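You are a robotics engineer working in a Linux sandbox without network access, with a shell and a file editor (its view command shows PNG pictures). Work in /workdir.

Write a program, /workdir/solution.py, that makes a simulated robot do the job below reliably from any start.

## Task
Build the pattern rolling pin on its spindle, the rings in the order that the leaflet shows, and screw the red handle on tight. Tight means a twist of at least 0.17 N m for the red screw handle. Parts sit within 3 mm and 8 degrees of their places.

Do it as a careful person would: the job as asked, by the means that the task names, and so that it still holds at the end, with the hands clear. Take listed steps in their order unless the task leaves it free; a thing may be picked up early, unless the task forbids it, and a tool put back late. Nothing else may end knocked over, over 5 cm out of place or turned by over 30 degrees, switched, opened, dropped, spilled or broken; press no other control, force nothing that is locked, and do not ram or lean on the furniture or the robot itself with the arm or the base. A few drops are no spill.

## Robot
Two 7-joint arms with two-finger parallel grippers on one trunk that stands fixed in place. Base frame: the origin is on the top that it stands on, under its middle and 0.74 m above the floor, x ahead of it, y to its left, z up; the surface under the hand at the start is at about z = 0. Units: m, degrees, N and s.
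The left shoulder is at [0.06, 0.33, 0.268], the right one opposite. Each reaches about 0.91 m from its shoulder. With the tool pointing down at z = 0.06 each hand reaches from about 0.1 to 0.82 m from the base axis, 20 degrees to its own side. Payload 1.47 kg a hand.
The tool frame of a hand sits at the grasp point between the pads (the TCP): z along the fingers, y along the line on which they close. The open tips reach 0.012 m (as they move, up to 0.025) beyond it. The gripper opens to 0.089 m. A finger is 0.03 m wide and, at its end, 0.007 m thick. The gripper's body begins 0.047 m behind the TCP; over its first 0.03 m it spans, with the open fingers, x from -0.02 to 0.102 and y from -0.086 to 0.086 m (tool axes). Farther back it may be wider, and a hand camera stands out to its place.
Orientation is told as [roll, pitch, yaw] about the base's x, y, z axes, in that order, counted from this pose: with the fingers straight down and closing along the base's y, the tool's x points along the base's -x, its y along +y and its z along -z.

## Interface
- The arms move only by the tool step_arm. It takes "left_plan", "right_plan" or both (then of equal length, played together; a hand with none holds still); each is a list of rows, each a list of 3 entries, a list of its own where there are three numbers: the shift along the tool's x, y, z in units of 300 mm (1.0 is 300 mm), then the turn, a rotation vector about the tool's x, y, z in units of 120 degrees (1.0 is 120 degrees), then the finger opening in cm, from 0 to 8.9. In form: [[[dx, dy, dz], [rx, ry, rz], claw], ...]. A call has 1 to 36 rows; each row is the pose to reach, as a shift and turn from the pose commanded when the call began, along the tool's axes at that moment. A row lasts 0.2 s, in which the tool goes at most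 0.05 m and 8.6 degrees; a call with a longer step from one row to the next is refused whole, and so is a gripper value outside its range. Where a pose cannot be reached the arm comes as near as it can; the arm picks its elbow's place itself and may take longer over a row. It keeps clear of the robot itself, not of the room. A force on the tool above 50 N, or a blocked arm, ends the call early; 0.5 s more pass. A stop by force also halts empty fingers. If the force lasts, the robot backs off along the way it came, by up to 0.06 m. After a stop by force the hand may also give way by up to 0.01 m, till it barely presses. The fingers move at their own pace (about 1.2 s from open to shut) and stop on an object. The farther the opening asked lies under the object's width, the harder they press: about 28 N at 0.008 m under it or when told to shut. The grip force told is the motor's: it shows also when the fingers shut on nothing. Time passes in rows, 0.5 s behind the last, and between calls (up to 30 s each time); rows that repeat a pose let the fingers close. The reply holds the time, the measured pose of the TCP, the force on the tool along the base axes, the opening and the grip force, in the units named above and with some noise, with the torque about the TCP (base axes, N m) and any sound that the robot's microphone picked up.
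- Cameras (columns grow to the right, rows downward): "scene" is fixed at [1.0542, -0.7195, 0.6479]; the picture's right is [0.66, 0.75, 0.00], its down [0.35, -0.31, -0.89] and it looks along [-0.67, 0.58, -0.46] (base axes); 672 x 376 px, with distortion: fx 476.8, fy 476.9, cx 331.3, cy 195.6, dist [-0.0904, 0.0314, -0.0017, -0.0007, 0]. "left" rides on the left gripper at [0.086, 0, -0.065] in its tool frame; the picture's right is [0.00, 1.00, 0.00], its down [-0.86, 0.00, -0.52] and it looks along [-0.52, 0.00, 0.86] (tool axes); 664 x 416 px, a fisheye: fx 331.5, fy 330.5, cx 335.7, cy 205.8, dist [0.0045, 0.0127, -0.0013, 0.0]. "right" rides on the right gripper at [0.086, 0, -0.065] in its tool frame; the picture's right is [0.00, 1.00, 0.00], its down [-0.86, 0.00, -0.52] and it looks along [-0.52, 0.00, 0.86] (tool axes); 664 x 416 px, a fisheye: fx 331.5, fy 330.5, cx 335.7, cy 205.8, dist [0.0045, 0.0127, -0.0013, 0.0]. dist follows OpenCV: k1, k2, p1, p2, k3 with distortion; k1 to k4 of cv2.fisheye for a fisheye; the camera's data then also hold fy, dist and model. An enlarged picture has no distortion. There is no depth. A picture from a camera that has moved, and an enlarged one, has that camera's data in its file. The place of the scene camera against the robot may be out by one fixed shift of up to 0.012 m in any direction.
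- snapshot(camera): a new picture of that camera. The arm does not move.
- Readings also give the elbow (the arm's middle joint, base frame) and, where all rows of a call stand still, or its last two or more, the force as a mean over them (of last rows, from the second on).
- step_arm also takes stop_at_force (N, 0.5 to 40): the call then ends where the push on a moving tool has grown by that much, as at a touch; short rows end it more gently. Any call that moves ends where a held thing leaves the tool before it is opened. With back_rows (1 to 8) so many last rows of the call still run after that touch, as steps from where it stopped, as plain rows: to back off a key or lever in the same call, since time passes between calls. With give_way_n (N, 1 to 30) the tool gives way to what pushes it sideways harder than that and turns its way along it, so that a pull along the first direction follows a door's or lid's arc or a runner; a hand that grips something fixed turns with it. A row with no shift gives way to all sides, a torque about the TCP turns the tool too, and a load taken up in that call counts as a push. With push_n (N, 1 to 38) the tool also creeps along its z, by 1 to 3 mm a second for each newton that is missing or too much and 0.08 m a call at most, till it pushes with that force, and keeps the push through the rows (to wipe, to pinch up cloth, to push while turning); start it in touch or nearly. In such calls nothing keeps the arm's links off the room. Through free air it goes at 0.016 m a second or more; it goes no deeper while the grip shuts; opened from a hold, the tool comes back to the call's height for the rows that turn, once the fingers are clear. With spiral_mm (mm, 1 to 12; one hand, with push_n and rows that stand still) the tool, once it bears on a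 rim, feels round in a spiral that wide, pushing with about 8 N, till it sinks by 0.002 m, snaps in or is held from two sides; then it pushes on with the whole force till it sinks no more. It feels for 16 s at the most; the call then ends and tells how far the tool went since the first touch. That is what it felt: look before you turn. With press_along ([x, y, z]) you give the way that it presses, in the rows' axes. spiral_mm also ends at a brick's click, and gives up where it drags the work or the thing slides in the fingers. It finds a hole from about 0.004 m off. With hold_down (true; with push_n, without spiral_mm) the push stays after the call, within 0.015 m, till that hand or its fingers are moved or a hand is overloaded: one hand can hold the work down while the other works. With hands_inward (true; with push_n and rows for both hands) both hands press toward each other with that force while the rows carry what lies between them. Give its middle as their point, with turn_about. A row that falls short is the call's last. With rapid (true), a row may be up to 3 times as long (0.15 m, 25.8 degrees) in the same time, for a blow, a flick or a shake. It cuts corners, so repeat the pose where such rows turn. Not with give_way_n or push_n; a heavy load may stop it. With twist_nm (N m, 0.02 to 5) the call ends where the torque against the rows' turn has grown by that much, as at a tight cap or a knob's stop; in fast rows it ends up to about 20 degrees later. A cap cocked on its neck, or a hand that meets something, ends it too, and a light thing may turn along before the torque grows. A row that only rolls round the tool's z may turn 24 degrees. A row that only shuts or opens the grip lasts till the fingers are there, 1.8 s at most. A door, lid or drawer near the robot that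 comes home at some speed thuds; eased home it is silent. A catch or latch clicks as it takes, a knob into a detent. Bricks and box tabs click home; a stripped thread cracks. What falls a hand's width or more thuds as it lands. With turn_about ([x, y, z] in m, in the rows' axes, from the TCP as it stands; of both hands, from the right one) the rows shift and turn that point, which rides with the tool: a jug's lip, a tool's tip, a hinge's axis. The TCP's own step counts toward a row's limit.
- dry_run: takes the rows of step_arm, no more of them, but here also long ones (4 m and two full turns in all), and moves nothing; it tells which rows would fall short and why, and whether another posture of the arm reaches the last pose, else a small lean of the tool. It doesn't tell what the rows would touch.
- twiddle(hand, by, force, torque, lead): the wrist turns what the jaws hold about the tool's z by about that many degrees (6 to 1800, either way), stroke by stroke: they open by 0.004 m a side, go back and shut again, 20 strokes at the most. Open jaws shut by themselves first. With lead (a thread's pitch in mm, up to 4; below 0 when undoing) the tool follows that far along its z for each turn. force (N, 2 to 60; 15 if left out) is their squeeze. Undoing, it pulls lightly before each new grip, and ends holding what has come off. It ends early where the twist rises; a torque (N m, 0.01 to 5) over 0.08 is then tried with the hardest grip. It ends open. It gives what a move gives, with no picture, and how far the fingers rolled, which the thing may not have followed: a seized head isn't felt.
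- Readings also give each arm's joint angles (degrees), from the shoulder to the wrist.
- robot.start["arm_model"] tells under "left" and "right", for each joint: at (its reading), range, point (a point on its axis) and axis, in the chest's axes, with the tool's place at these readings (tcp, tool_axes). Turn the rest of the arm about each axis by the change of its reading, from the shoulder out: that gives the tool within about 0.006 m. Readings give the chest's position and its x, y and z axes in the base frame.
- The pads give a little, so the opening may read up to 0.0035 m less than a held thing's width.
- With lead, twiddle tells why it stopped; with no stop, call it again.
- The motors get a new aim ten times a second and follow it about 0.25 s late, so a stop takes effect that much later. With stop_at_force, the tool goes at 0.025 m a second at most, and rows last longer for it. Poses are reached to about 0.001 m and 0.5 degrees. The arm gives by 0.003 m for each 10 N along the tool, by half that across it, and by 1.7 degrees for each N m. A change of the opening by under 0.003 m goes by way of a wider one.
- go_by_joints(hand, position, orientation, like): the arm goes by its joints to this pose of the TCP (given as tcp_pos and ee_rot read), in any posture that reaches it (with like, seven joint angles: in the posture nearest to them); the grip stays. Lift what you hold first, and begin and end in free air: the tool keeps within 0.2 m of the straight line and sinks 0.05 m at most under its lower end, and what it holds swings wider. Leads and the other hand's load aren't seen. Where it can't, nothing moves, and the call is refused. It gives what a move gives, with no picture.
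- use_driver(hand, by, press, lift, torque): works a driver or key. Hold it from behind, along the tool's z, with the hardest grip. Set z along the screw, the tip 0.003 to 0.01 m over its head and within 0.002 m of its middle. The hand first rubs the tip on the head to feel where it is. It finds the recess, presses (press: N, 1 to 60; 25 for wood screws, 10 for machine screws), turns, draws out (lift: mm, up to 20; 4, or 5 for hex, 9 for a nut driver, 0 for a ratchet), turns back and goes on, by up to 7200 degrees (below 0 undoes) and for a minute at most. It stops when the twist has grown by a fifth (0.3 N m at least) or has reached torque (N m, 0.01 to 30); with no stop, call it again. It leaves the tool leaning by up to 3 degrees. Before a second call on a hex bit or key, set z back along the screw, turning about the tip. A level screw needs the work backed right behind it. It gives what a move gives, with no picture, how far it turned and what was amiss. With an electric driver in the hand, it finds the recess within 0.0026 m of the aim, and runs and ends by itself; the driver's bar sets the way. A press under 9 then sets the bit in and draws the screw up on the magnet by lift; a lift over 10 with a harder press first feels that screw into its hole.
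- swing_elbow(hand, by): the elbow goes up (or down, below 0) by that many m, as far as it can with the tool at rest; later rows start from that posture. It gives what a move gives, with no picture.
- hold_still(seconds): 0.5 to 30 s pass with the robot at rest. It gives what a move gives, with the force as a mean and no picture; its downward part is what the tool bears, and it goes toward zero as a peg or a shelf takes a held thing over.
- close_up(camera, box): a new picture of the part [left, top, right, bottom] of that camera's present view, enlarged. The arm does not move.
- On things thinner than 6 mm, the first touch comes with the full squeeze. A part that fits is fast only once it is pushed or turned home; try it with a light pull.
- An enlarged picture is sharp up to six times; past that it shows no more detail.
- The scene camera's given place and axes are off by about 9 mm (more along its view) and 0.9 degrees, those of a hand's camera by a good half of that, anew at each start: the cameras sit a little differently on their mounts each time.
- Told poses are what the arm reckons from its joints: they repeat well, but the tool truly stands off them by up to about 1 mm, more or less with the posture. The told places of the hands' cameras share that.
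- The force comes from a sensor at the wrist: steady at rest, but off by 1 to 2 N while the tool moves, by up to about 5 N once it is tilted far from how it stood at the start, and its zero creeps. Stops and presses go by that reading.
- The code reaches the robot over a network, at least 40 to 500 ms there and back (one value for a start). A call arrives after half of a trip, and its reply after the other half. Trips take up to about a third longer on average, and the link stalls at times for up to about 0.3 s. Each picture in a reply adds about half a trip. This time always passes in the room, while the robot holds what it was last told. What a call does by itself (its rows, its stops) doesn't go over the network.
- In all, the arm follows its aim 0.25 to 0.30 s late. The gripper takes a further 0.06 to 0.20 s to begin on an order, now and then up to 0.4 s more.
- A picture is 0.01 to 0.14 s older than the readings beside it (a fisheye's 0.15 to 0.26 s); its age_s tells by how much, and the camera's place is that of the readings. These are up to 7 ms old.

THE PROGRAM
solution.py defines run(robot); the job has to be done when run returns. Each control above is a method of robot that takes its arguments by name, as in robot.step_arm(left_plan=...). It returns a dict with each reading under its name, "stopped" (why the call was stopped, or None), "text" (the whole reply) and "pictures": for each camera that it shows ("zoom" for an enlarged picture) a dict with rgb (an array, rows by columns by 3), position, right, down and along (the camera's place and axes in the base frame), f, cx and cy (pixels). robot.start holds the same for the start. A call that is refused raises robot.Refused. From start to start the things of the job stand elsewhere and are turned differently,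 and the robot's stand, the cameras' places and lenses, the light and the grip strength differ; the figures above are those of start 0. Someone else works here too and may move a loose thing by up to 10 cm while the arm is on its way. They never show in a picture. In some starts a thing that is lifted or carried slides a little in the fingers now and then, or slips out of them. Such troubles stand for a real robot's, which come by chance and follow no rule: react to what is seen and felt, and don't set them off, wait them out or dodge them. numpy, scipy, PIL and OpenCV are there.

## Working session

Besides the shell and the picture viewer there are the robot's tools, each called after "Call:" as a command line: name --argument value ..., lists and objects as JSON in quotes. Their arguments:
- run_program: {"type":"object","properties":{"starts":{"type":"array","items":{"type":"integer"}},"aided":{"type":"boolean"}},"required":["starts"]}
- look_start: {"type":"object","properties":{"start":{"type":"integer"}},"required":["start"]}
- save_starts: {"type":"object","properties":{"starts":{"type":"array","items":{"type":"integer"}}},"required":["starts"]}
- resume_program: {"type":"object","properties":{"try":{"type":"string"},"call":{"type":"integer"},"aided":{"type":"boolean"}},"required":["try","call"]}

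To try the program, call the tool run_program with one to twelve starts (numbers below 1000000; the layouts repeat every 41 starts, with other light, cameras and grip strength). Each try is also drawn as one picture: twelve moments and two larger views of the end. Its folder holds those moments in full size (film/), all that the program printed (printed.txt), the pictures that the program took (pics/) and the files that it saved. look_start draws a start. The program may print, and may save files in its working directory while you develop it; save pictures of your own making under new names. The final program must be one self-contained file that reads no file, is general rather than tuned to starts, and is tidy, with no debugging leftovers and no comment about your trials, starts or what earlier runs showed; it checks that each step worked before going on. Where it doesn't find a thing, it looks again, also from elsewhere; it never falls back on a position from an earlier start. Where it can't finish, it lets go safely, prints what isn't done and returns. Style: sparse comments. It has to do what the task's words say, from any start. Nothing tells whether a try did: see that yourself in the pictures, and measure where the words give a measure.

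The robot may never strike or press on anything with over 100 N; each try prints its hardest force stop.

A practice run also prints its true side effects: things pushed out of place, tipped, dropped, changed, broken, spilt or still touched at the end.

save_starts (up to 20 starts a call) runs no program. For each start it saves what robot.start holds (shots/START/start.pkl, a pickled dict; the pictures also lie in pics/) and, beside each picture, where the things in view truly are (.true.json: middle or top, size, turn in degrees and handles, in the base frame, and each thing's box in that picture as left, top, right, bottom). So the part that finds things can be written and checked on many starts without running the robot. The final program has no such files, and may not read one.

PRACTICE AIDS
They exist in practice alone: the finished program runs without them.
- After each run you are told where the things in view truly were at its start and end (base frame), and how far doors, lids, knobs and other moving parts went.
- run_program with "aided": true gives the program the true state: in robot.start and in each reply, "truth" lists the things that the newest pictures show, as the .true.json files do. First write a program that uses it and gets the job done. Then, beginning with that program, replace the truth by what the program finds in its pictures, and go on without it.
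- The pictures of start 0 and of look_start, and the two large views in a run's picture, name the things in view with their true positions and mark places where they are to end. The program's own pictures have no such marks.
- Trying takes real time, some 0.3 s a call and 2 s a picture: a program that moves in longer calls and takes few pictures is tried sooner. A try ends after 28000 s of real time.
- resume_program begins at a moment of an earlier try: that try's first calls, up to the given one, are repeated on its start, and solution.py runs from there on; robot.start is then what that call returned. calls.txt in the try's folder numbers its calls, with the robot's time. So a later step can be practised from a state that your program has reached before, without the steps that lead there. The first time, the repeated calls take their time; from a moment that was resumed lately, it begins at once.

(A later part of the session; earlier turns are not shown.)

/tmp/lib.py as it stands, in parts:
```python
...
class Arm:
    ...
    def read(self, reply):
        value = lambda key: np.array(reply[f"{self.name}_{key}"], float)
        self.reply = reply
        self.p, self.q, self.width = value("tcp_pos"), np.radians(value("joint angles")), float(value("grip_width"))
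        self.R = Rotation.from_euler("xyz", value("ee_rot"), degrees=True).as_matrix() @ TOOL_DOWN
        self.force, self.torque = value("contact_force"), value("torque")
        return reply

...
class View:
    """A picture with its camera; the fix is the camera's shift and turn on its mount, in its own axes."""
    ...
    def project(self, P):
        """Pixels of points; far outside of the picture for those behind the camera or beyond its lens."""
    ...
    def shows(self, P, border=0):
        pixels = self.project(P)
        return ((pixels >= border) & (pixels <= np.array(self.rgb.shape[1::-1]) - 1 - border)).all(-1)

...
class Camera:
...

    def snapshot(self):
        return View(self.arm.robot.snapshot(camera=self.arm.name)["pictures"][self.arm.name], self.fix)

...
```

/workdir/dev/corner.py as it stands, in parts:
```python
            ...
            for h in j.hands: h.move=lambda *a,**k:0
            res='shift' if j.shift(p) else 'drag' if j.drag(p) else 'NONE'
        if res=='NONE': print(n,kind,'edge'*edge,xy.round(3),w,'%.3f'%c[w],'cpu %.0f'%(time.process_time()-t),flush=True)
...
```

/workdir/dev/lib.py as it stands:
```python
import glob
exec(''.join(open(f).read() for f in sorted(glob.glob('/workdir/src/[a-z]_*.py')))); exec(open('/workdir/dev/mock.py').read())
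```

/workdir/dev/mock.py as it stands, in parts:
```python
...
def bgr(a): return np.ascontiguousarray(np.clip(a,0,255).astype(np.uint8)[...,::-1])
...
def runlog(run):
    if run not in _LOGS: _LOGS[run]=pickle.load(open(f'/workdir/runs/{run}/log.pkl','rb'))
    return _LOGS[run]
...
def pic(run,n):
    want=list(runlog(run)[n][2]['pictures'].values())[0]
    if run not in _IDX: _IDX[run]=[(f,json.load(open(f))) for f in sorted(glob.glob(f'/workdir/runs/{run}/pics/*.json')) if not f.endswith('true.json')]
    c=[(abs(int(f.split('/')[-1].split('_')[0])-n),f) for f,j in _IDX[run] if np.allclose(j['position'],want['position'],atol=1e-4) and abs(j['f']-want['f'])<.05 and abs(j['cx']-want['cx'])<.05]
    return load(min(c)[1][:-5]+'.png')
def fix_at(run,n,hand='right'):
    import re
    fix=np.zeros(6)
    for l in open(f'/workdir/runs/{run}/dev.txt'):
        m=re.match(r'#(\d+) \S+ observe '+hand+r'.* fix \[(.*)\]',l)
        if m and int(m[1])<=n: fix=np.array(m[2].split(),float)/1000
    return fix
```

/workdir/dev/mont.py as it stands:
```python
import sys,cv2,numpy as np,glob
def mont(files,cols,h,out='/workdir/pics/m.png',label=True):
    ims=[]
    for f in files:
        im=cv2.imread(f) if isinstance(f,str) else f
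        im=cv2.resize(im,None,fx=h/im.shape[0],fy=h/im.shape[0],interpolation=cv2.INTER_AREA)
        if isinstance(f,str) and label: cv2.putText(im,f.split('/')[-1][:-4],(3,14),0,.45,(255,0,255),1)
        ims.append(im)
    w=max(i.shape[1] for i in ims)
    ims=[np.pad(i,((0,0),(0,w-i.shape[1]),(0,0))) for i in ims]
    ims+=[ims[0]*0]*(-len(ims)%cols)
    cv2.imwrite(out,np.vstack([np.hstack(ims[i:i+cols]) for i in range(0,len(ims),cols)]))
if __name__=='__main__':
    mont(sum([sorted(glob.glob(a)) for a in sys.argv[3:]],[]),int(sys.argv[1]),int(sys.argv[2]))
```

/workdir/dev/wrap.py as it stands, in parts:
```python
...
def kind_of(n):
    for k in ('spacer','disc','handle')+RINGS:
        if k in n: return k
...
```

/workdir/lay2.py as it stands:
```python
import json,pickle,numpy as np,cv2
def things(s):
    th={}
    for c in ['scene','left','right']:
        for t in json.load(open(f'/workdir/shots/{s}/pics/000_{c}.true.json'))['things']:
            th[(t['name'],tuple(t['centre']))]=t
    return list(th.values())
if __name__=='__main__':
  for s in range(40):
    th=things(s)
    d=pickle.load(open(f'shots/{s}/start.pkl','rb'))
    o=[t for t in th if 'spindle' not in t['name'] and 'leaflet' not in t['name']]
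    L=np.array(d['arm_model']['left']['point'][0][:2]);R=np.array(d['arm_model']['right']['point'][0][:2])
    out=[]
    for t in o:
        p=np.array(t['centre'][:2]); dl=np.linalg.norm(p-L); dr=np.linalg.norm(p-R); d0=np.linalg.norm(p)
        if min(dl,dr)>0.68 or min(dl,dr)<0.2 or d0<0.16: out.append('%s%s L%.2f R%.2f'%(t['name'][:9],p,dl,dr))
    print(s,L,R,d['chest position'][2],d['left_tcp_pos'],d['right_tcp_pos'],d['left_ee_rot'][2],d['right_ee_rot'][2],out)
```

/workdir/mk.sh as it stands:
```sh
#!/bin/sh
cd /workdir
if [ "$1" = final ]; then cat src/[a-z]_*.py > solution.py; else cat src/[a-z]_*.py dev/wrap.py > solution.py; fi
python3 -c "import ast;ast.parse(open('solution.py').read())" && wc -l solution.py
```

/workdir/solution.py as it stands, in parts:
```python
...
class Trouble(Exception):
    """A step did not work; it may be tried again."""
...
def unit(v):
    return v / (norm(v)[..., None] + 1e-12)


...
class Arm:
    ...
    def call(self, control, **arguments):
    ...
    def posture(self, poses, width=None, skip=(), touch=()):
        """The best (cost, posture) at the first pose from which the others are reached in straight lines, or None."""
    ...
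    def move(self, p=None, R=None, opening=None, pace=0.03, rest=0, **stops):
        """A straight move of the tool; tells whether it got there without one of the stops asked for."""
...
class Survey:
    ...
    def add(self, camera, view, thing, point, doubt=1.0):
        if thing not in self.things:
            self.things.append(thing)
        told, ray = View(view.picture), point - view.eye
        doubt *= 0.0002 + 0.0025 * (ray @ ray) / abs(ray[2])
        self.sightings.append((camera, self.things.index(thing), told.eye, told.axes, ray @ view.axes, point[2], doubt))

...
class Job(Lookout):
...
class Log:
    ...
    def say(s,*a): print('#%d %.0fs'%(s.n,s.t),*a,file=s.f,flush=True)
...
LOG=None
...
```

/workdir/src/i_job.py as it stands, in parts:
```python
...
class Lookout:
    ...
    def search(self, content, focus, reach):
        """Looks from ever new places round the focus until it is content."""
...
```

```bash
cd /workdir; ls runs/027_start35 runs/027_start35/film; cat runs/027_start35/printed.txt; grep -n "" runs/027_start35/dev.txt | sed -n '95,175p' | cut -c1-220; cat dev/mock.py dev/dry.py
```

```text
runs/027_start35:
calls.txt
dev.txt
film
film.png
log.pkl
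pics
printed.txt
solution.py

runs/027_start35/film:
00_0s.png
01_23s.png
02_48s.png
03_72s.png
04_95s.png
05_120s.png
06_162s.png
07_203s.png
08_254s.png
09_316s.png
10_392s.png
11_465s.png
The leaflet's order: green, spacer, yellow, spacer, red, spacer, blue, spacer, brown, disc, handle
The blue part: it slipped out of the fingers.
The spacer part: it slipped out of the fingers.
The spacer part: no hand can get at it.
The spacer part: no hand can get at it.
The spacer part: no hand can get at it.
The spacer part: no hand can get at it.
The spacer part: no hand can get at it.
The spacer part: no hand can get at it.
The spacer part: no hand can get at it.
The spacer part: no hand can get at it.
The spacer part: no hand can get at it.
The spacer part: no hand can get at it.
The spacer part: no hand can get at it.
The spacer part: no hand can get at it.
The spacer part: no hand can get at it.
Not done: the spacer part could not be fitted. Not fitted: brown, spacer, disc, handle.
import pickle,sys,time,json
sys.path.insert(0,'/workdir')
from lay2 import things
def kind_of(n):
    for k in ('spacer','disc','handle')+RINGS:
        if k in n: return k
class Mock:
    class Refused(Exception): pass
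    def __init__(s,n): s.start=pickle.load(open(f'/workdir/shots/{n}/start.pkl','rb'))
def true_room(th,room=None):
    room=room or Room()
    for t in th:
        if 'spindle' in t['name']:
            room.spindle=Spindle(t['centre'],np.radians(t['yaw']))
            n=heading(room.spindle.yaw+np.pi/2);room.wall=(n,n[:2]@room.spindle.xy+0.55)
        elif 'leaflet' in t['name']:
            y=np.radians(t['yaw']);room.leaflet=np.r_[np.array(t['centre'][:2])-0.0965*heading(y+np.pi/2)[:2],y]
        else: room.parts.append(Part(kind_of(t['name']),t['centre'],np.radians(t['yaw'])))
    return room

sys.path.insert(0,'/workdir/dev')
from mont import mont
def load(f):
    j=json.load(open(f[:-4]+'.json')); j['rgb']=cv2.imread(f)[...,::-1].copy(); return j
def bgr(a): return np.ascontiguousarray(np.clip(a,0,255).astype(np.uint8)[...,::-1])
np.set_printoptions(precision=4,suppress=True,linewidth=200)
_LOGS={}
def runlog(run):
    if run not in _LOGS: _LOGS[run]=pickle.load(open(f'/workdir/runs/{run}/log.pkl','rb'))
    return _LOGS[run]
_IDX={}
def pic(run,n):
    want=list(runlog(run)[n][2]['pictures'].values())[0]
    if run not in _IDX: _IDX[run]=[(f,json.load(open(f))) for f in sorted(glob.glob(f'/workdir/runs/{run}/pics/*.json')) if not f.endswith('true.json')]
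    c=[(abs(int(f.split('/')[-1].split('_')[0])-n),f) for f,j in _IDX[run] if np.allclose(j['position'],want['position'],atol=1e-4) and abs(j['f']-want['f'])<.05 and abs(j['cx']-want['cx'])<.05]
    return load(min(c)[1][:-5]+'.png')
def fix_at(run,n,hand='right'):
    import re
    fix=np.zeros(6)
    for l in open(f'/workdir/runs/{run}/dev.txt'):
        m=re.match(r'#(\d+) \S+ observe '+hand+r'.* fix \[(.*)\]',l)
        if m and int(m[1])<=n: fix=np.array(m[2].split(),float)/1000
    return fix
"""kinematic dry run of the planner with true places; usage: dry.py starts..."""
exec(open('/workdir/dev/lib.py').read())
import io,contextlib,traceback
class Fake:
    class Refused(Exception): pass
    def __init__(s,n):
        s.start=Mock(n).start; s.calls=0
        s.kin={h:Kinematics(s.start['arm_model'][h],s.start['chest position']) for h in('left','right')}
        s.q={h:np.radians(s.start[h+'_joint angles']) for h in s.kin}; s.w={h:WIDE for h in s.kin}; s.obj={h:0 for h in s.kin}
    def reply(s):
        r={'stopped':None}; s.calls+=1
        for h in s.kin:
            p,R=s.kin[h].pose(s.q[h])
            r.update({h+'_tcp_pos':p,h+'_ee_rot':Rotation.from_matrix(R@TOOL_DOWN).as_euler('xyz',degrees=True),h+'_joint angles':np.degrees(s.q[h]),h+'_grip_width':s.w[h],h+'_torque':np.zeros(3)})
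        return r
    def go_by_joints(s,hand,position,orientation,like): s.q[hand]=np.radians(like); return s.reply()
    def step_arm(s,**kw):
        for h in s.kin:
            rows=kw.get(h+'_plan')
            if rows:
                p,R=s.kin[h].pose(s.q[h])
                for d,r,w in rows:
                    q=s.kin[h].follow(s.q[h],p+R@np.array(d)*.3,R@Rotation.from_rotvec(np.array(r)*120,degrees=True).as_matrix())
                    if q is None:
                        Q=s.kin[h].solve(p+R@np.array(d)*.3,R@Rotation.from_rotvec(np.array(r)*120,degrees=True).as_matrix())
                        if abs(s.q[h][1])>.2 or not len(Q): break
                        q=Q[norm(Q-s.q[h]).argmin()]
                    s.q[h]=q; s.w[h]=max(w/100,s.obj[h])
        return s.reply()
class Dry(Job):
    def observe(s,hand): return None,list(s.room.parts)
    def check_hold(s): pass
    def find_hole(s,part):
        try: return Job.find_hole(s,part)
        except (AttributeError,KeyError): return part
    def shut(s,hand,part):
        s.robot.obj[hand.name]=2*part.radius; Job.shut(hand,part); s.robot.obj[hand.name]=2*part.radius
    def let_go(s,hand):
        s.robot.obj[hand.name]=0
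        if hand.hold and norm(hand.p[:2]-s.room.spindle.xy)<.03: s.on=hand.hold.kind
        Job.let_go(s,hand)
    def look_at_stack(s,kind,seat):
        on,s.on=getattr(s,'on',None),None
        class V:
            onto=staticmethod(lambda *a:0)
        return (Part(kind,s.room.spindle.xy,floor=seat) if on==kind else None),V
    def screw(s):
        s.let_go(s.builder); s.withdraw(s.builder); return True
    def grasp(s,hand,part,plan):
        g=plan[2][0]
        if hand is not s.builder or g[1] or g[2] or plan[0]>3: print(f'  {hand.name[0]} {part.kind} {part.xy.round(2)} c{plan[0]:.1f} t{np.degrees(g[1]):.0f} s{g[2]} q5/6 {np.degrees(plan[1][4:6]).round()}')
        return Job.grasp(s,hand,part,plan)
def dry(n,edit=None):
    j=Dry(Fake(n)); t=time.process_time()
    j.get_bearings(); leaflet=j.room.leaflet; true_room(things(n),j.room); j.survey.add=lambda *a:0
    sp=j.room.spindle; nrm=j.room.wall[0]; rel=(GROUND-at(sp.xy,0))@turn('z',sp.yaw)
    j.table=(rel[...,1]<.55)&(rel[...,1]>-.25)&(abs(rel[...,0])<.5)
    if edit: edit(j)
    j.focus=sp.xy
    over=[(0,[(at(sp.xy,z),tool_axes(yaw)) for z in (0.33,0.26,0.19)],None) for yaw in steps(0,270,90)]
    if not j.builder.choose(over,skip=(sp,j.builder.other)): j.builder=j.builder.other
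    print(n,j.builder.name,sp.xy,flush=True)
    try:
        order='green spacer yellow spacer red spacer blue spacer brown disc handle'.split()
        if not edit: j.make_room(order)
        for k in order[:-1]*(not edit): j.fit(k)
        j.fasten()
    except Stuck as e: print('  STUCK',e)
    except Exception: traceback.print_exc(file=sys.stdout)
    print('  calls',j.robot.calls,'cpu %.0f'%(time.process_time()-t),flush=True)
if __name__=='__main__':
    for n in map(int,sys.argv[1:]): dry(n)
```

```bash
cd /workdir; grep -n "" runs/027_start35/dev.txt | sed -n '60,100p' | cut -c1-220; cat /tmp/v.py; cat dev/mont.py; cat dev/slips.py; python3 dev/slips.py 02 2>&1 | tail -40
```

```text
60:#217 316s observe right [ 0.42 -0.2   0.46] seen 2 known 3 worst 0.6 disc fix [ 1.2  3.5 -5.9 -2.8 -2.   5.5]
61:#221 322s observe right [ 0.58 -0.4   0.46] seen 1 known 3 worst 0.6 brown fix [ 1.2  3.5 -5.9 -2.8 -2.   5.4]
62:#223 325s park left [ -61.  -25.   45.   70.    1.  120. -140.]
63:#228 333s observe right [0.18 0.1  0.46] seen 3 known 3 worst 0.9 handle fix [ 1.1  3.5 -6.  -2.9 -2.   5.5]
64:#234 341s observe right [ 0.1  -0.5   0.46] seen 0 known 3 worst 0.0  fix [ 1.1  3.5 -6.  -2.9 -2.   5.5]
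65:#239 350s observe right [ 0.66 -0.5   0.46] seen 1 known 3 worst 0.9 handle fix [ 1.1  3.5 -5.9 -2.9 -2.   5.5]
66:#242 355s park right [-40. -25.   0.  70.   0.  90.  15.]
67:#248 365s observe left [0.58 0.3  0.46] seen 1 known 3 worst 0.6 disc fix [ 0.7 -0.  -0.2  0.2  0.9  0.5]
68:#253 374s park right [ 95. -23. -44.  70.   2. 120.  12.]
69:#260 384s observe left [ 0.1  -0.2   0.46] seen 2 known 3 worst 0.6 disc fix [ 0.5 -0.2 -2.3  1.6 -2.8  4.5]
70:#261 388s REFUSED go_by_joints it found no way there; nothing moved [ 99. -71.  10.  63. -11. 129.  24.]
71:#266 397s park right [ 78. -26.  45.  70.   1. 120.  12.]
72:#271 402s observe left [ 0.1  -0.2   0.46] seen 2 known 3 worst 0.4 disc fix [ 2.1 -0.7 -5.8 -2.9 -0.8 -0.3]
73:#276 414s park left [  1. -25.  -0.  70.  -0.  90. -68.]
74:#307 420s observe right [0.34 0.   0.46] seen 2 known 3 worst 0.5 disc fix [ 1.2  3.5 -5.9 -3.  -2.   5.6]
75:#311 436s observe right [ 0.34 -0.1   0.46] seen 4 known 4 worst 373.9 spacer fix [ 1.1  3.5 -5.9 -3.  -1.9  5.6]
76:#315 465s park right [  0. -25.   0.  70.  -0.  90. 104.]
77:#315 465s cpu 63
exec(open('dev/lib.py').read())
out=[]
for a in sys.argv[1:]:
    run,n=a.split(':');n=int(n)
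    v=View(pic(run,n),fix_at(run,n)); out.append(cv2.resize(bgr(v.picture['rgb']),(664,416)))
while len(out)%2: out.append(out[0]*0)
cv2.imwrite('pics/m.png',np.vstack([np.hstack(out[i:i+2]) for i in range(0,len(out),2)]))
import sys,cv2,numpy as np,glob
def mont(files,cols,h,out='/workdir/pics/m.png',label=True):
    ims=[]
    for f in files:
        im=cv2.imread(f) if isinstance(f,str) else f
        im=cv2.resize(im,None,fx=h/im.shape[0],fy=h/im.shape[0],interpolation=cv2.INTER_AREA)
        if isinstance(f,str) and label: cv2.putText(im,f.split('/')[-1][:-4],(3,14),0,.45,(255,0,255),1)
        ims.append(im)
    w=max(i.shape[1] for i in ims)
    ims=[np.pad(i,((0,0),(0,w-i.shape[1]),(0,0))) for i in ims]
    ims+=[ims[0]*0]*(-len(ims)%cols)
    cv2.imwrite(out,np.vstack([np.hstack(ims[i:i+cols]) for i in range(0,len(ims),cols)]))
if __name__=='__main__':
    mont(sum([sorted(glob.glob(a)) for a in sys.argv[3:]],[]),int(sys.argv[1]),int(sys.argv[2]))
exec(open('/workdir/dev/lib.py').read())
import re
for d in sorted(glob.glob('runs/0[1-9][0-9]_*')):
    run=d[5:]
    if not glob.glob(d+'/log.pkl') or run<sys.argv[1]: continue
    L=runlog(run); G={}
    for l in open(d+'/dev.txt'):
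        m=re.match(r'#(\d+) \S+ GRASP (\w+) (\w+)',l)
        if m: G[int(m[1])]=(m[2],m[3])
    for n,(name,kw,r) in L.items():
        if 'left the tool' not in str(r.get('stopped')): continue
        h,kind=G[max(k for k in G if k<n)]
        m=max(k for k in L if k<n and L[k][0]=='step_arm' and L[k][2][h+'_tcp_pos'][2]<.05)
        prev=max(k for k in L if k<n and h+'_tcp_pos' in L[k][2])
        p=np.array(r[h+'_tcp_pos']); p0=np.array(L[prev][2][h+'_tcp_pos'])
        before={tuple(np.round(t['centre'],2)) for k in L if k<=m for t in L[k][2].get('truth') or []}
        land=next((t for k in L if k>n for t in L[k][2].get('truth') or [] if kind_of(t['name'])==kind and tuple(np.round(t['centre'],2)) not in before),None)
        print(run,n,kind,name[:4],'after %.1fs'%(r['clock']-L[m][2]['clock']),'from',p0.round(2),'to',p.round(2),'goal',np.round(kw.get('position',0),2),'| landed',land and (land['centre'],land['tilt'],'d %.2f'%norm(np.array(land['centre'][:2])-p[:2])))
020_start24 117 spacer step after 5.2s from [0.23 0.05 0.29] to [0.23 0.05 0.29] goal 0 | landed ([0.447, 0.072, 0.005], 180, 'd 0.22')
020_start25 133 red go_b after 5.7s from [ 0.3  -0.05  0.23] to [0.23 0.15 0.29] goal [0.23 0.15 0.29] | landed ([0.411, -0.027, 0.027], 90, 'd 0.25')
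020_start30 65 green go_b after 2.5s from [0.34 0.24 0.08] to [0.34 0.24 0.08] goal [0.37 0.44 0.56] | landed ([0.341, 0.237, 0.069], 0, 'd 0.00')
025_start25 248 spacer go_b after 5.1s from [0.1  0.15 0.19] to [0.23 0.15 0.34] goal [0.23 0.15 0.34] | landed ([0.146, 0.179, 0.005], 0, 'd 0.09')
025_start28 153 red go_b after 5.0s from [ 0.13 -0.07  0.23] to [0.23 0.05 0.29] goal [0.23 0.05 0.29] | landed ([0.076, 0.005, 0.009], 0, 'd 0.16')
027_start28 55 green go_b after 4.0s from [0.11 0.13 0.28] to [0.14 0.12 0.28] goal [0.23 0.05 0.29] | landed ([0.114, 0.131, 0.069], 0, 'd 0.02')
027_start35 159 blue go_b after 2.3s from [0.27 0.13 0.08] to [0.27 0.13 0.08] goal [0.27 0.13 0.23] | landed ([0.274, 0.131, 0.069], 0, 'd 0.00')
027_start35 202 spacer go_b after 5.2s from [ 0.59 -0.06  0.23] to [ 0.4  -0.07  0.29] goal [ 0.4  -0.07  0.29] | landed ([0.053, 0.032, 0.018], 97, 'd 0.36')
```

```bash
cd /workdir; python3 /tmp/v.py 027_start35:228 027_start35:260 027_start35:271 027_start35:310; echo ok
```

```text
ok
```

View /workdir/pics/m.png

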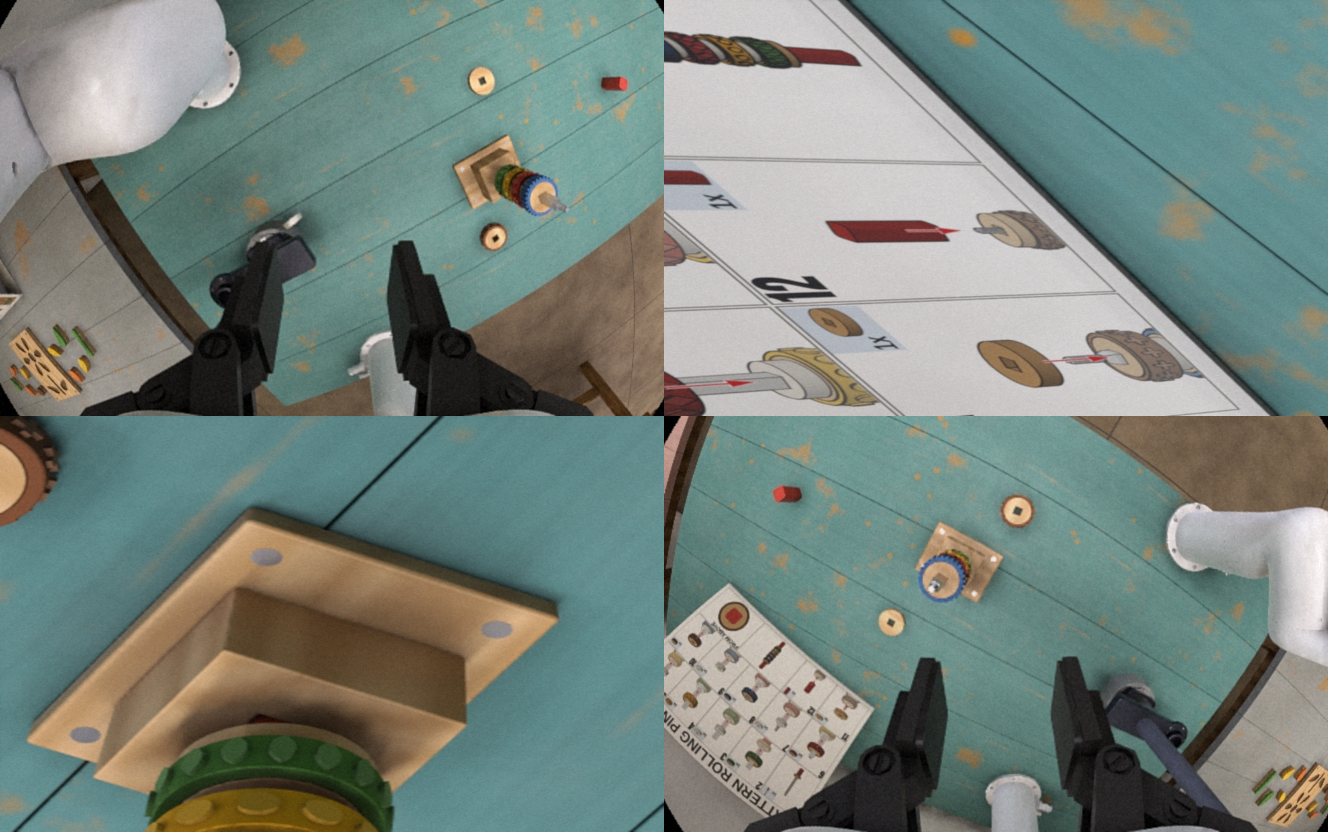

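```bash
cd /workdir; cat > /tmp/z.py <<'E'
exec(open('dev/lib.py').read())
run='027_start35'; L=runlog(run); out=[]
P=np.array([0.053,0.032,0.018])
for n,(name,kw,r) in L.items():
    if n>202 and name=='snapshot':
        v=View(pic(run,n),fix_at(run,n,kw['camera'])); u=v.project(P)
        if v.shows(P,5):
            im=cv2.getRectSubPix(bgr(v.picture['rgb']),(110,110),tuple(map(float,u))); im=cv2.resize(im,(330,330),interpolation=cv2.INTER_CUBIC)
            cv2.putText(im,'%d %s'%(n,v.eye.round(2)),(3,14),0,.45,(255,0,255),1); out.append(im)
mont(out,4,330)
print([t for k in L if k>202 for t in L[k][2].get('truth') or [] if 'spacer' in t['name'] and t['centre'][0]<.1][:1])
E
python3 /tmp/z.py
```

```text
[{'name': 'white spacer', 'centre': [0.053, 0.032, 0.018], 'size': [0.036, 0.036, 0.01], 'yaw': 5.0, 'tilt': 97, 'foot_top_z': [-0.006, 0.043]}]
```

View /workdir/pics/m.png

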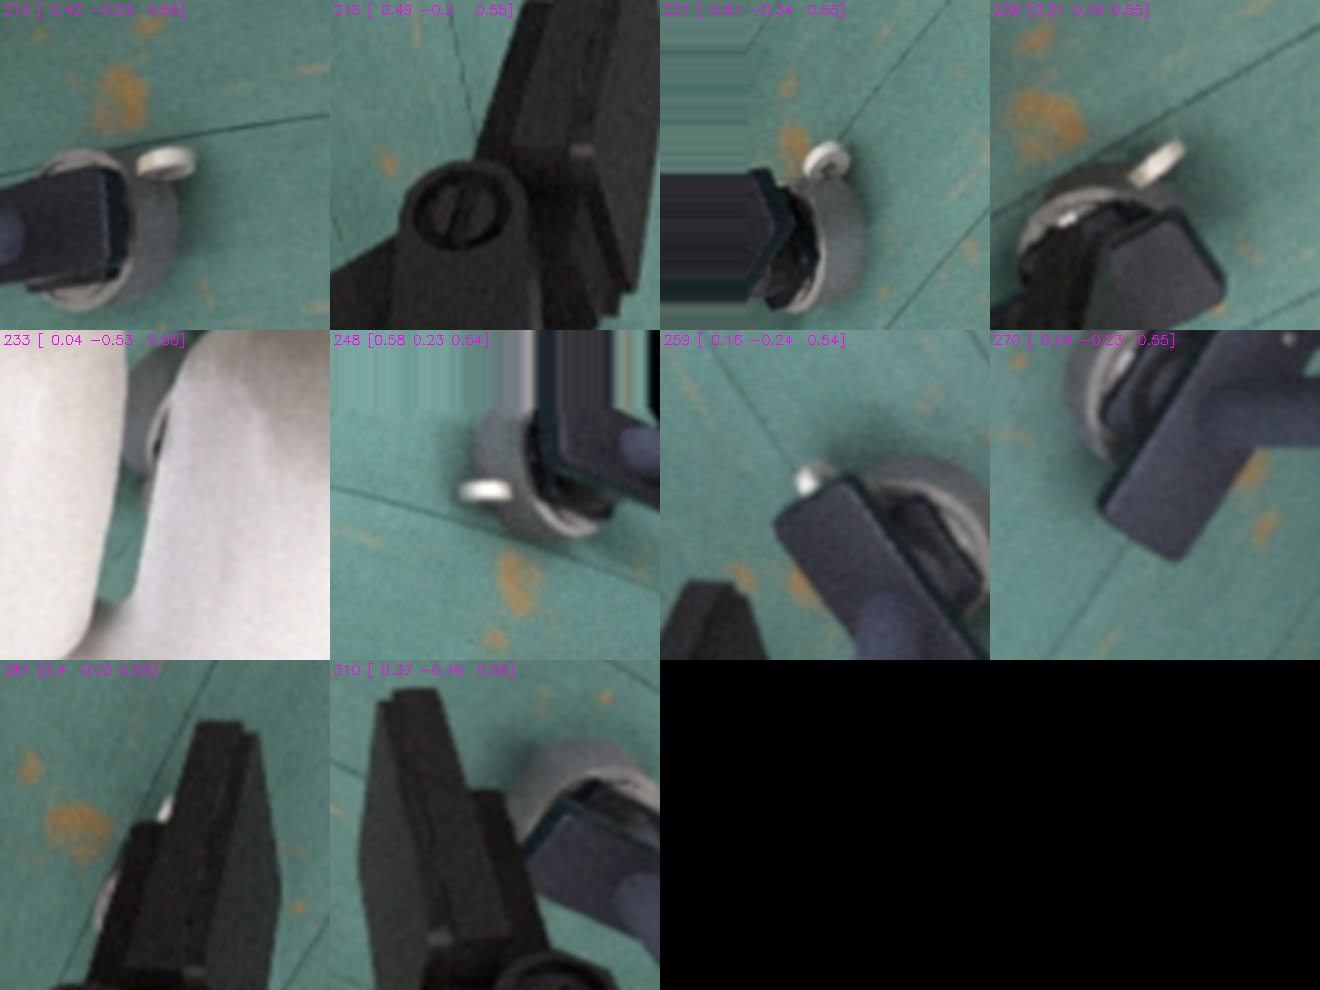

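```bash
cd /workdir; sed -i "s/ else 'drag' if j.drag(p) else 'NONE'/ else 'NONE'/" dev/corner.py; (timeout 550 python3 dev/corner.py 1 25 > /tmp/c1.txt 2>&1 &  timeout 550 python3 dev/corner.py 2 25 > /tmp/c2.txt 2>&1; wait); cat /tmp/c1.txt /tmp/c2.txt
```

```text
38 handle edge [0.005 0.25 ] base 0.034 cpu 0
14 disc  [0.579 0.441] wall 0.039 cpu 2
35 handle edge [ 0.349 -0.148] stand 0.033 cpu 0
35 handle edge [ 0.378 -0.151] stand 0.036 cpu 0
20 handle edge [0.489 0.032] leaflet 0.034 cpu 0
30 handle edge [0.736 0.211] leaflet 0.031 cpu 0
21 red  [0.643 0.447] wall 0.033 cpu 2
14 spacer edge [0.428 0.207] leaflet 0.033 cpu 0
15 red  [0.821 0.01 ] leaflet 0.041 cpu 2
25 handle edge [0.13  0.266] base 0.031 cpu 0
38 handle edge [ 0.137 -0.277] base 0.030 cpu 0
37 handle edge [ 0.306 -0.058] stand 0.034 cpu 0
3 spacer  [ 0.103 -0.261] base 0.019 cpu 13
[(('base', 'NONE'), 4), (('base', 'shift'), 7), (('leaflet', 'NONE'), 4), (('leaflet', 'direct'), 3), (('leaflet', 'shift'), 6), (('mast', 'direct'), 1), (('mast', 'shift'), 7), (('stand', 'NONE'), 3), (('stand', 'direct'), 22), (('stand', 'shift'), 40), (('wall', 'NONE'), 2), (('wall', 'shift'), 1)]
33 spacer edge [0.411 0.345] leaflet 0.031 cpu 0
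23 handle edge [ 0.077 -0.033] mast 0.033 cpu 0
32 handle edge [ 0.023 -0.243] base 0.031 cpu 0
32 red  [0.784 0.211] leaflet 0.028 cpu 2
27 handle edge [ 0.072 -0.048] mast 0.035 cpu 0
27 spacer  [ 0.067 -0.017] mast 0.018 cpu 2
5 disc  [0.075 0.04 ] mast 0.034 cpu 2
1 spacer edge [ 0.074 -0.031] mast 0.030 cpu 0
1 disc  [0.694 0.323] leaflet 0.026 cpu 2
38 disc edge [-0.006 -0.271] base 0.025 cpu 0
38 spacer  [0.133 0.284] base 0.023 cpu 13
34 disc edge [0.212 0.053] stand 0.037 cpu 0
5 handle edge [0.159 0.331] base 0.037 cpu 0
37 handle edge [ 0.15  -0.303] base 0.031 cpu 0
18 handle edge [ 0.154 -0.343] base 0.032 cpu 0
18 handle edge [ 0.082 -0.005] mast 0.031 cpu 0
20 handle edge [0.307 0.159] stand 0.032 cpu 0
[(('base', 'NONE'), 6), (('base', 'shift'), 16), (('leaflet', 'NONE'), 3), (('leaflet', 'direct'), 6), (('leaflet', 'shift'), 12), (('mast', 'NONE'), 6), (('mast', 'shift'), 7), (('stand', 'NONE'), 2), (('stand', 'direct'), 15), (('stand', 'shift'), 27)]
```

```bash
cd /workdir; cat > dev/drop.py <<'E'

# practice only: lets parts go on the way, to exercise the recovery
_offer=Job.offer
def offer(self):
    hand=self.builder; rng=self.__dict__.setdefault('rng',np.random.default_rng(int(abs(self.robot.start['left_joint angles'][0])*100)+SEED))
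    n=sum(self.needed.values()); done=self.__dict__.setdefault('dropped',set()); p0=hand.p.copy()
    yaw=_offer(self)
    if n in done or rng.random()>RATE: return yaw
    done.add(n)
    way=unit((hand.p-p0)*[1,1,0]); back=rng.choice([0.0,0.015,0.04,0.08,0.12])
    try:
        start=hand.aim_p-(back+.05)*way
        if not hand.posture([(start,hand.aim_R)]): return yaw
        hand.move(start)
    except Trouble as t:
        if not hand.hold: raise
        return _offer(self)
    kind=hand.hold.kind; w=hand.opening; hand.hold=None
    d=way@hand.aim_R; pace=rng.choice([.008,.015,.025]); k=int(.05/pace)+1; far=.05+2*pace*(back>.03)
    rows=[[(d*min((i+1)*pace,far)/.3).tolist(),[0,0,0],round(100*(w if i<k-3 else hand.width+.007),2)] for i in range(k+2)]
    hand.call('step_arm',**{hand.name+'_plan':rows}); hand.opening=hand.width
    LOG.say('DROP',kind,hand.p.round(3),'back',back,'pace',pace)
    raise Trouble('dropped for practice')
Job.offer=offer
E
./mk.sh; (echo "SEED=0;RATE=0.8"; cat dev/drop.py) >> solution.py; python3 -c "import ast;ast.parse(open('solution.py').read())"
```

```text
1778 solution.py
```

Call:
run_program --starts '[15,33,30,38]' --aided true

```text
start 15: the program ran to its end; ended at 709 s after 771 calls; force stops 0; side effects: pp spacer2 on the floor; picture: runs/028_start15/film.png
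truly, at the start (base frame, m): green leaf ring middle [0.267, 0.06, 0.009], turned 46.0 degrees; white spacer middle [0.398, 0.028, 0.005], turned 70.0 degrees; yellow dot ring middle [0.549, 0.147, 0.009], turned 115.0 degrees; white spacer middle [0.693, -0.096, 0.005], turned 94.0 degrees; red diamond ring middle [0.413, -0.23, 0.009], turned -102.0 degrees; white spacer middle [0.602, -0.001, 0.005], turned -73.0 degrees; blue stripe ring middle [0.57, -0.194, 0.009], turned 59.0 degrees; white spacer middle [0.677, -0.013, 0.005], turned -167.0 degrees; brown cross ring middle [0.338, -0.048, 0.009], turned 163.0 degrees; wooden end disc middle [0.728, -0.242, 0.005], turned 119.0 degrees; red screw handle middle [0.779, -0.051, 0.028], turned 88.0 degrees; square spindle middle [0.5, -0.07, 0.123], turned 0.0 degrees
truly, at the end (base frame, m): green leaf ring middle [0.5, -0.071, 0.086], turned 93.0 degrees; white spacer middle [0.5, -0.071, 0.128], turned -88.0 degrees; yellow dot ring middle [0.5, -0.07, 0.114], turned -90.0 degrees; white spacer middle [0.5, -0.07, 0.1], turned 90.0 degrees; red diamond ring middle [0.5, -0.07, 0.142], turned -89.0 degrees; blue stripe ring middle [0.5, -0.071, 0.17], turned 0.0 degrees; white spacer middle [0.5, -0.07, 0.156], turned -179.0 degrees; brown cross ring middle [0.326, -0.051, 0.009], turned 165.0 degrees; wooden end disc middle [0.728, -0.242, 0.005], turned 119.0 degrees; red screw handle middle [0.779, -0.051, 0.028], turned 88.0 degrees
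The leaflet's order: green, spacer, yellow, spacer, red, spacer, blue, spacer, brown, disc, handle
The green part: dropped for practice.
The spacer part: dropped for practice.
The yellow part: dropped for practice.
The red part: dropped for practice.
The spacer part: dropped for practice.
The spacer part: the fingers did not get it.
The blue part: it slipped out of the fingers.
The blue part: the right arm falls short.
The blue part: dropped for practice.
Not done: no spacer part is to be seen. Not fitted: brown, spacer, disc, handle.

start 33: the program ran to its end; ended at 1062 s after 623 calls; force stops 0; side effects: pp brown on the floor; picture: runs/028_start33/film.png
truly, at the start (base frame, m): green leaf ring middle [0.35, -0.163, 0.009], turned 176.0 degrees; white spacer middle [0.258, -0.18, 0.005], turned -151.0 degrees; yellow dot ring middle [0.654, 0.007, 0.009], turned 43.0 degrees; white spacer middle [0.656, -0.216, 0.005], turned 37.0 degrees; red diamond ring middle [0.438, 0.087, 0.009], turned 125.0 degrees; white spacer middle [0.283, -0.09, 0.005], turned 118.0 degrees; blue stripe ring middle [0.284, 0.05, 0.009], turned 70.0 degrees; white spacer middle [0.765, 0.051, 0.005], turned 45.0 degrees; brown cross ring middle [0.377, -0.053, 0.009], turned -136.0 degrees; wooden end disc middle [0.552, 0.085, 0.005], turned 108.0 degrees; red screw handle middle [0.636, -0.136, 0.028], turned -43.0 degrees; square spindle middle [0.5, -0.07, 0.123], turned 0.0 degrees
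truly, at the end (base frame, m): green leaf ring middle [0.5, -0.07, 0.086], turned 179.0 degrees; yellow dot ring middle [0.5, -0.07, 0.114], turned 180.0 degrees; red diamond ring middle [0.5, -0.07, 0.142], turned 90.0 degrees; white spacer middle [0.5, -0.07, 0.183], turned 178.0 degrees; blue stripe ring middle [0.5, -0.07, 0.169], turned -1.0 degrees; brown cross ring middle [-1.536, -1.718, -0.712], turned -80.0 degrees; wooden end disc middle [0.552, 0.085, 0.005], turned 108.0 degrees; red screw handle middle [0.636, -0.136, 0.028], turned -43.0 degrees
The leaflet's order: green, spacer, yellow, spacer, red, spacer, blue, spacer, brown, disc, handle
The spacer part: dropped for practice.
The yellow part: dropped for practice.
The spacer part: dropped for practice.
The red part: dropped for practice.
The spacer part: dropped for practice.
The spacer part: dropped for practice.
The brown part: dropped for practice.
The brown part: it is no longer where it was.
The brown part: it is no longer where it was.
Not done: no brown part is to be seen. Not fitted: brown, disc, handle.

start 30: the program ran to its end; ended at 969 s after 542 calls; force stops 0; side effects: none; picture: runs/028_start30/film.png
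truly, at the start (base frame, m): green leaf ring middle [0.34, 0.237, 0.009], turned 150.0 degrees; white spacer middle [0.337, 0.133, 0.005], turned -73.0 degrees; yellow dot ring middle [0.203, -0.096, 0.009], turned -156.0 degrees; white spacer middle [0.197, 0.019, 0.005], turned 75.0 degrees; red diamond ring middle [0.283, -0.231, 0.009], turned -76.0 degrees; white spacer middle [0.47, 0.322, 0.005], turned -62.0 degrees; blue stripe ring middle [0.271, 0.375, 0.009], turned -19.0 degrees; white spacer middle [0.14, 0.109, 0.005], turned -167.0 degrees; brown cross ring middle [0.115, 0.234, 0.009], turned -160.0 degrees; wooden end disc middle [0.315, 0.031, 0.005], turned -61.0 degrees; red screw handle middle [0.434, 0.056, 0.028], turned -177.0 degrees; pin leaflet middle [0.64, -0.032, 0.133], turned -89.0 degrees; square spindle middle [0.23, 0.15, 0.123], turned -90.0 degrees
truly, at the end (base frame, m): green leaf ring middle [0.23, 0.15, 0.086], turned 180.0 degrees; yellow dot ring middle [0.23, 0.15, 0.114], turned -92.0 degrees; red diamond ring middle [0.23, 0.15, 0.142], turned 93.0 degrees; white spacer middle [0.23, 0.15, 0.184], turned -90.0 degrees; blue stripe ring middle [0.23, 0.15, 0.17], turned -91.0 degrees; brown cross ring middle [0.23, 0.15, 0.198], turned 87.0 degrees; wooden end disc middle [0.23, 0.15, 0.212], turned -93.0 degrees; red screw handle middle [0.23, 0.15, 0.244], turned 146.0 degrees
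The leaflet's order: green, spacer, yellow, spacer, red, spacer, blue, spacer, brown, disc, handle
The green part: dropped for practice.
The green part: it slipped out of the fingers.
The yellow part: dropped for practice.
The spacer part: dropped for practice.
The red part: dropped for practice.
The spacer part: dropped for practice.
The disc part: dropped for practice.
The rolling pin is built and its handle is tight.

start 38: the program ran to its end; ended at 1182 s after 751 calls; force stops 0; side effects: none; picture: runs/028_start38/film.png
truly, at the start (base frame, m): green leaf ring middle [0.207, 0.198, 0.009], turned 93.0 degrees; white spacer middle [0.312, 0.19, 0.005], turned 81.0 degrees; yellow dot ring middle [0.163, -0.103, 0.009], turned -137.0 degrees; white spacer middle [0.406, 0.141, 0.005], turned -88.0 degrees; red diamond ring middle [0.046, -0.17, 0.009], turned 12.0 degrees; white spacer middle [0.057, 0.106, 0.005], turned -90.0 degrees; blue stripe ring middle [0.32, -0.124, 0.009], turned -61.0 degrees; white spacer middle [0.092, -0.008, 0.005], turned -94.0 degrees; brown cross ring middle [0.2, -0.229, 0.009], turned 57.0 degrees; wooden end disc middle [0.291, -0.015, 0.005], turned 63.0 degrees; red screw handle middle [0.358, -0.214, 0.028], turned -86.0 degrees; pin leaflet middle [0.579, -0.14, 0.133], turned -98.0 degrees; square spindle middle [0.18, 0.05, 0.123], turned -90.0 degrees
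truly, at the end (base frame, m): green leaf ring middle [0.18, 0.05, 0.086], turned 179.0 degrees; yellow dot ring middle [0.181, 0.05, 0.114], turned -91.0 degrees; red diamond ring middle [0.18, 0.05, 0.142], turned 89.0 degrees; blue stripe ring middle [0.18, 0.05, 0.17], turned -1.0 degrees; brown cross ring middle [0.181, 0.05, 0.198], turned -2.0 degrees; wooden end disc middle [0.18, 0.05, 0.212], turned 90.0 degrees; red screw handle middle [0.18, 0.05, 0.244], turned -33.0 degrees
The leaflet's order: green, spacer, yellow, spacer, red, spacer, blue, spacer, brown, disc, handle
The green part: dropped for practice.
The yellow part: dropped for practice.
The spacer part: dropped for practice.
The red part: dropped for practice.
The spacer part: dropped for practice.
The blue part: dropped for practice.
The spacer part: the right arm cannot get there.
The spacer part: dropped for practice.
The brown part: dropped for practice.
The brown part: it is no longer where it was.
The disc part: dropped for practice.
The handle: dropped for practice.
The rolling pin is built and its handle is tight.
```

```bash
cd /workdir; cat > dev/drops.py <<'E'
exec(open('/workdir/dev/lib.py').read())
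import re
for d in sorted(sum([glob.glob('runs/'+a+'*') for a in sys.argv[1:]],[])):
    run=d[5:]; L=runlog(run); lines=open(d+'/dev.txt').read().split('\n')
    for i,l in enumerate(lines):
        m=re.match(r'#(\d+) (\d+)s DROP (\w+) (.*)',l)
        if not m: continue
        n,kind=int(m[1]),m[3]
        before={tuple(np.round(t['centre'],2)) for k in L if k<=n for t in L[k][2].get('truth') or []}
        land=[t for k in L if k>n for t in L[k][2].get('truth') or [] if kind_of(t['name'])==kind and tuple(np.round(t['centre'],2)) not in before][:4]
        nxt=next((x for x in lines[i:] if re.search(r'GRASP|stack \w+ \(',x)),'')
        print(run[4:],n,m[2]+'s',kind,m[4],'|',land and (land[-1]['centre'],land[-1]['tilt']),'|',nxt[:60])
E
python3 dev/drops.py 028
```

```text
start15 51 61s green [ 0.487 -0.063  0.286] back 0.015 pace 0.025 | ([0.499, -0.07, 0.171], 180) | #62 70s GRASP right green [0.1013 0.0815] cost 1.0 [184.   0
start15 94 119s spacer [ 0.483 -0.054  0.288] back 0.04 pace 0.008 | ([0.498, -0.07, 0.245], 0) | #104 129s GRASP right spacer [ 0.6943 -0.096 ] cost 1.7 [333
start15 139 179s yellow [ 0.503 -0.056  0.286] back 0.015 pace 0.015 | ([0.524, 0.059, 0.014], 11) | #152 192s GRASP right yellow [0.5438 0.0012] cost 3.2 [103. 
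start15 217 291s red [ 0.467 -0.133  0.286] back 0.12 pace 0.025 | ([0.5, -0.07, 0.142], 0) | #230 303s GRASP right red [ 0.4296 -0.1975] cost 0.9 [281.  
start15 263 352s spacer [ 0.512 -0.062  0.288] back 0.015 pace 0.008 | ([3.021, 0.219, -0.722], 90) | #271 359s GRASP right spacer [ 0.6778 -0.0137] cost 2.7 [102
start15 346 462s blue [ 0.537 -0.129  0.285] back 0.12 pace 0.025 | ([0.571, -0.217, 0.27], 180) | #360 477s GRASP right blue [ 0.5713 -0.2166] cost 0.7 [172. 
start30 84 123s green [0.221 0.143 0.286] back 0.04 pace 0.025 | ([0.308, 0.21, 0.009], 0) | #98 139s GRASP right green [0.3081 0.2147] cost 1.9 [357.   
start30 176 255s yellow [0.224 0.099 0.286] back 0.08 pace 0.015 | ([0.34, -0.017, 0.155], 12) | #191 272s GRASP right yellow [0.2192 0.0571] cost 2.6 [275. 
start30 241 354s spacer [0.332 0.133 0.287] back 0.12 pace 0.008 | ([0.23, 0.15, 0.128], 0) | #252 369s GRASP right spacer [0.1385 0.108 ] cost 1.0 [333. 
start30 285 422s red [0.232 0.135 0.285] back 0.015 pace 0.015 | ([0.428, 0.011, 0.335], 168) | #298 435s GRASP right red [0.2464 0.0463] cost 1.9 [124.   0
start30 408 619s spacer [0.289 0.173 0.288] back 0.08 pace 0.008 | ([0.314, 0.182, 0.065], 0) | #422 633s GRASP right spacer [0.3142 0.1813] cost 1.7 [338. 
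start30 479 717s disc [0.269 0.093 0.286] back 0.12 pace 0.025 | ([0.23, 0.15, 0.211], 0) | #496 740s GRASP right disc [0.3272 0.0133] cost 0.5 [223.   
start33 72 117s spacer [ 0.448 -0.074  0.288] back 0.08 pace 0.015 | ([0.498, -0.069, 0.17], 0) | #82 131s GRASP right spacer [ 0.6536 -0.2149] cost 1.1 [248.
start33 115 192s yellow [ 0.519 -0.059  0.285] back 0.04 pace 0.008 | ([0.53, -0.199, 0.068], 180) | #131 214s GRASP right yellow [ 0.8232 -0.2036] cost 2.4 [201
start33 180 308s spacer [ 0.498 -0.07   0.287] back 0.0 pace 0.008 | ([0.5, -0.071, 0.128], 0) | #189 322s GRASP right spacer [ 0.2568 -0.1811] cost 1.2 [211
start33 222 384s red [0.466 0.014 0.286] back 0.12 pace 0.015 | ([0.5, -0.07, 0.142], 0) | #236 400s GRASP right red [0.4482 0.0526] cost 0.9 [291.   0
start33 267 464s spacer [ 0.493 -0.1    0.288] back 0.08 pace 0.025 | ([0.651, -0.042, 0.065], 0) | #278 481s GRASP right spacer [0.7629 0.051 ] cost 2.8 [232. 
start33 347 612s spacer [ 0.48  -0.137  0.288] back 0.12 pace 0.025 | ([0.46, -0.214, 0.265], 0) | #361 630s GRASP right spacer [ 0.4591 -0.2141] cost 0.5 [202
start33 393 690s brown [ 0.499 -0.07   0.285] back 0.0 pace 0.025 | ([-1.546, -1.662, -0.712], 90) | #481 826s GRASP right brown [-0.1669  0.0232] cost 1.4 [208.
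start38 77 94s green [0.18  0.041 0.285] back 0.04 pace 0.025 | ([0.193, 0.279, 0.069], 0) | #89 107s GRASP right green [0.1932 0.2788] cost 1.9 [286.  1
start38 159 212s yellow [ 0.173 -0.012  0.286] back 0.08 pace 0.008 | ([0.18, 0.05, 0.114], 0) | #173 227s GRASP right yellow [ 0.171  -0.0667] cost 1.1 [303
start38 207 277s spacer [0.187 0.058 0.287] back 0.04 pace 0.015 | ([0.18, 0.05, 0.128], 0) | #215 284s GRASP right spacer [0.4072 0.1426] cost 1.0 [21.  
start38 256 344s red [ 0.144 -0.009  0.286] back 0.12 pace 0.025 | ([0.18, 0.05, 0.142], 0) | #270 358s GRASP right red [ 0.1131 -0.0625] cost 1.7 [187.  
start38 303 406s spacer [0.172 0.054 0.288] back 0.04 pace 0.015 | ([0.18, 0.05, 0.156], 180) | #311 414s GRASP right spacer [0.3598 0.2811] cost 1.7 [312. 
start38 344 461s blue [0.199 0.028 0.285] back 0.08 pace 0.025 | ([0.442, -0.232, 0.275], 166) | #359 476s GRASP right blue [0.2596 0.0082] cost 2.1 [9. 0.] 
start38 431 608s spacer [0.142 0.082 0.287] back 0.08 pace 0.015 | ([0.184, 0.187, 0.216], 180) | #446 626s GRASP right spacer [0.1854 0.1855] cost 1.3 [269. 
start38 485 684s brown [0.182 0.04  0.285] back 0.04 pace 0.015 | ([0.173, -0.28, 0.028], 90) | #552 760s GRASP right brown [ 0.1728 -0.2813] cost 2.5 [59. 
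start38 606 845s disc [0.263 0.015 0.287] back 0.12 pace 0.015 | ([0.18, 0.05, 0.211], 0) | #620 860s GRASP right disc [0.3065 0.003 ] cost 0.5 [290.   
start38 653 907s handle [0.189 0.038 0.308] back 0.015 pace 0.015 | ([0.268, -0.079, 0.072], 90) | #672 925s GRASP right handle [ 0.4175 -0.2629] cost 2.3 [260
```

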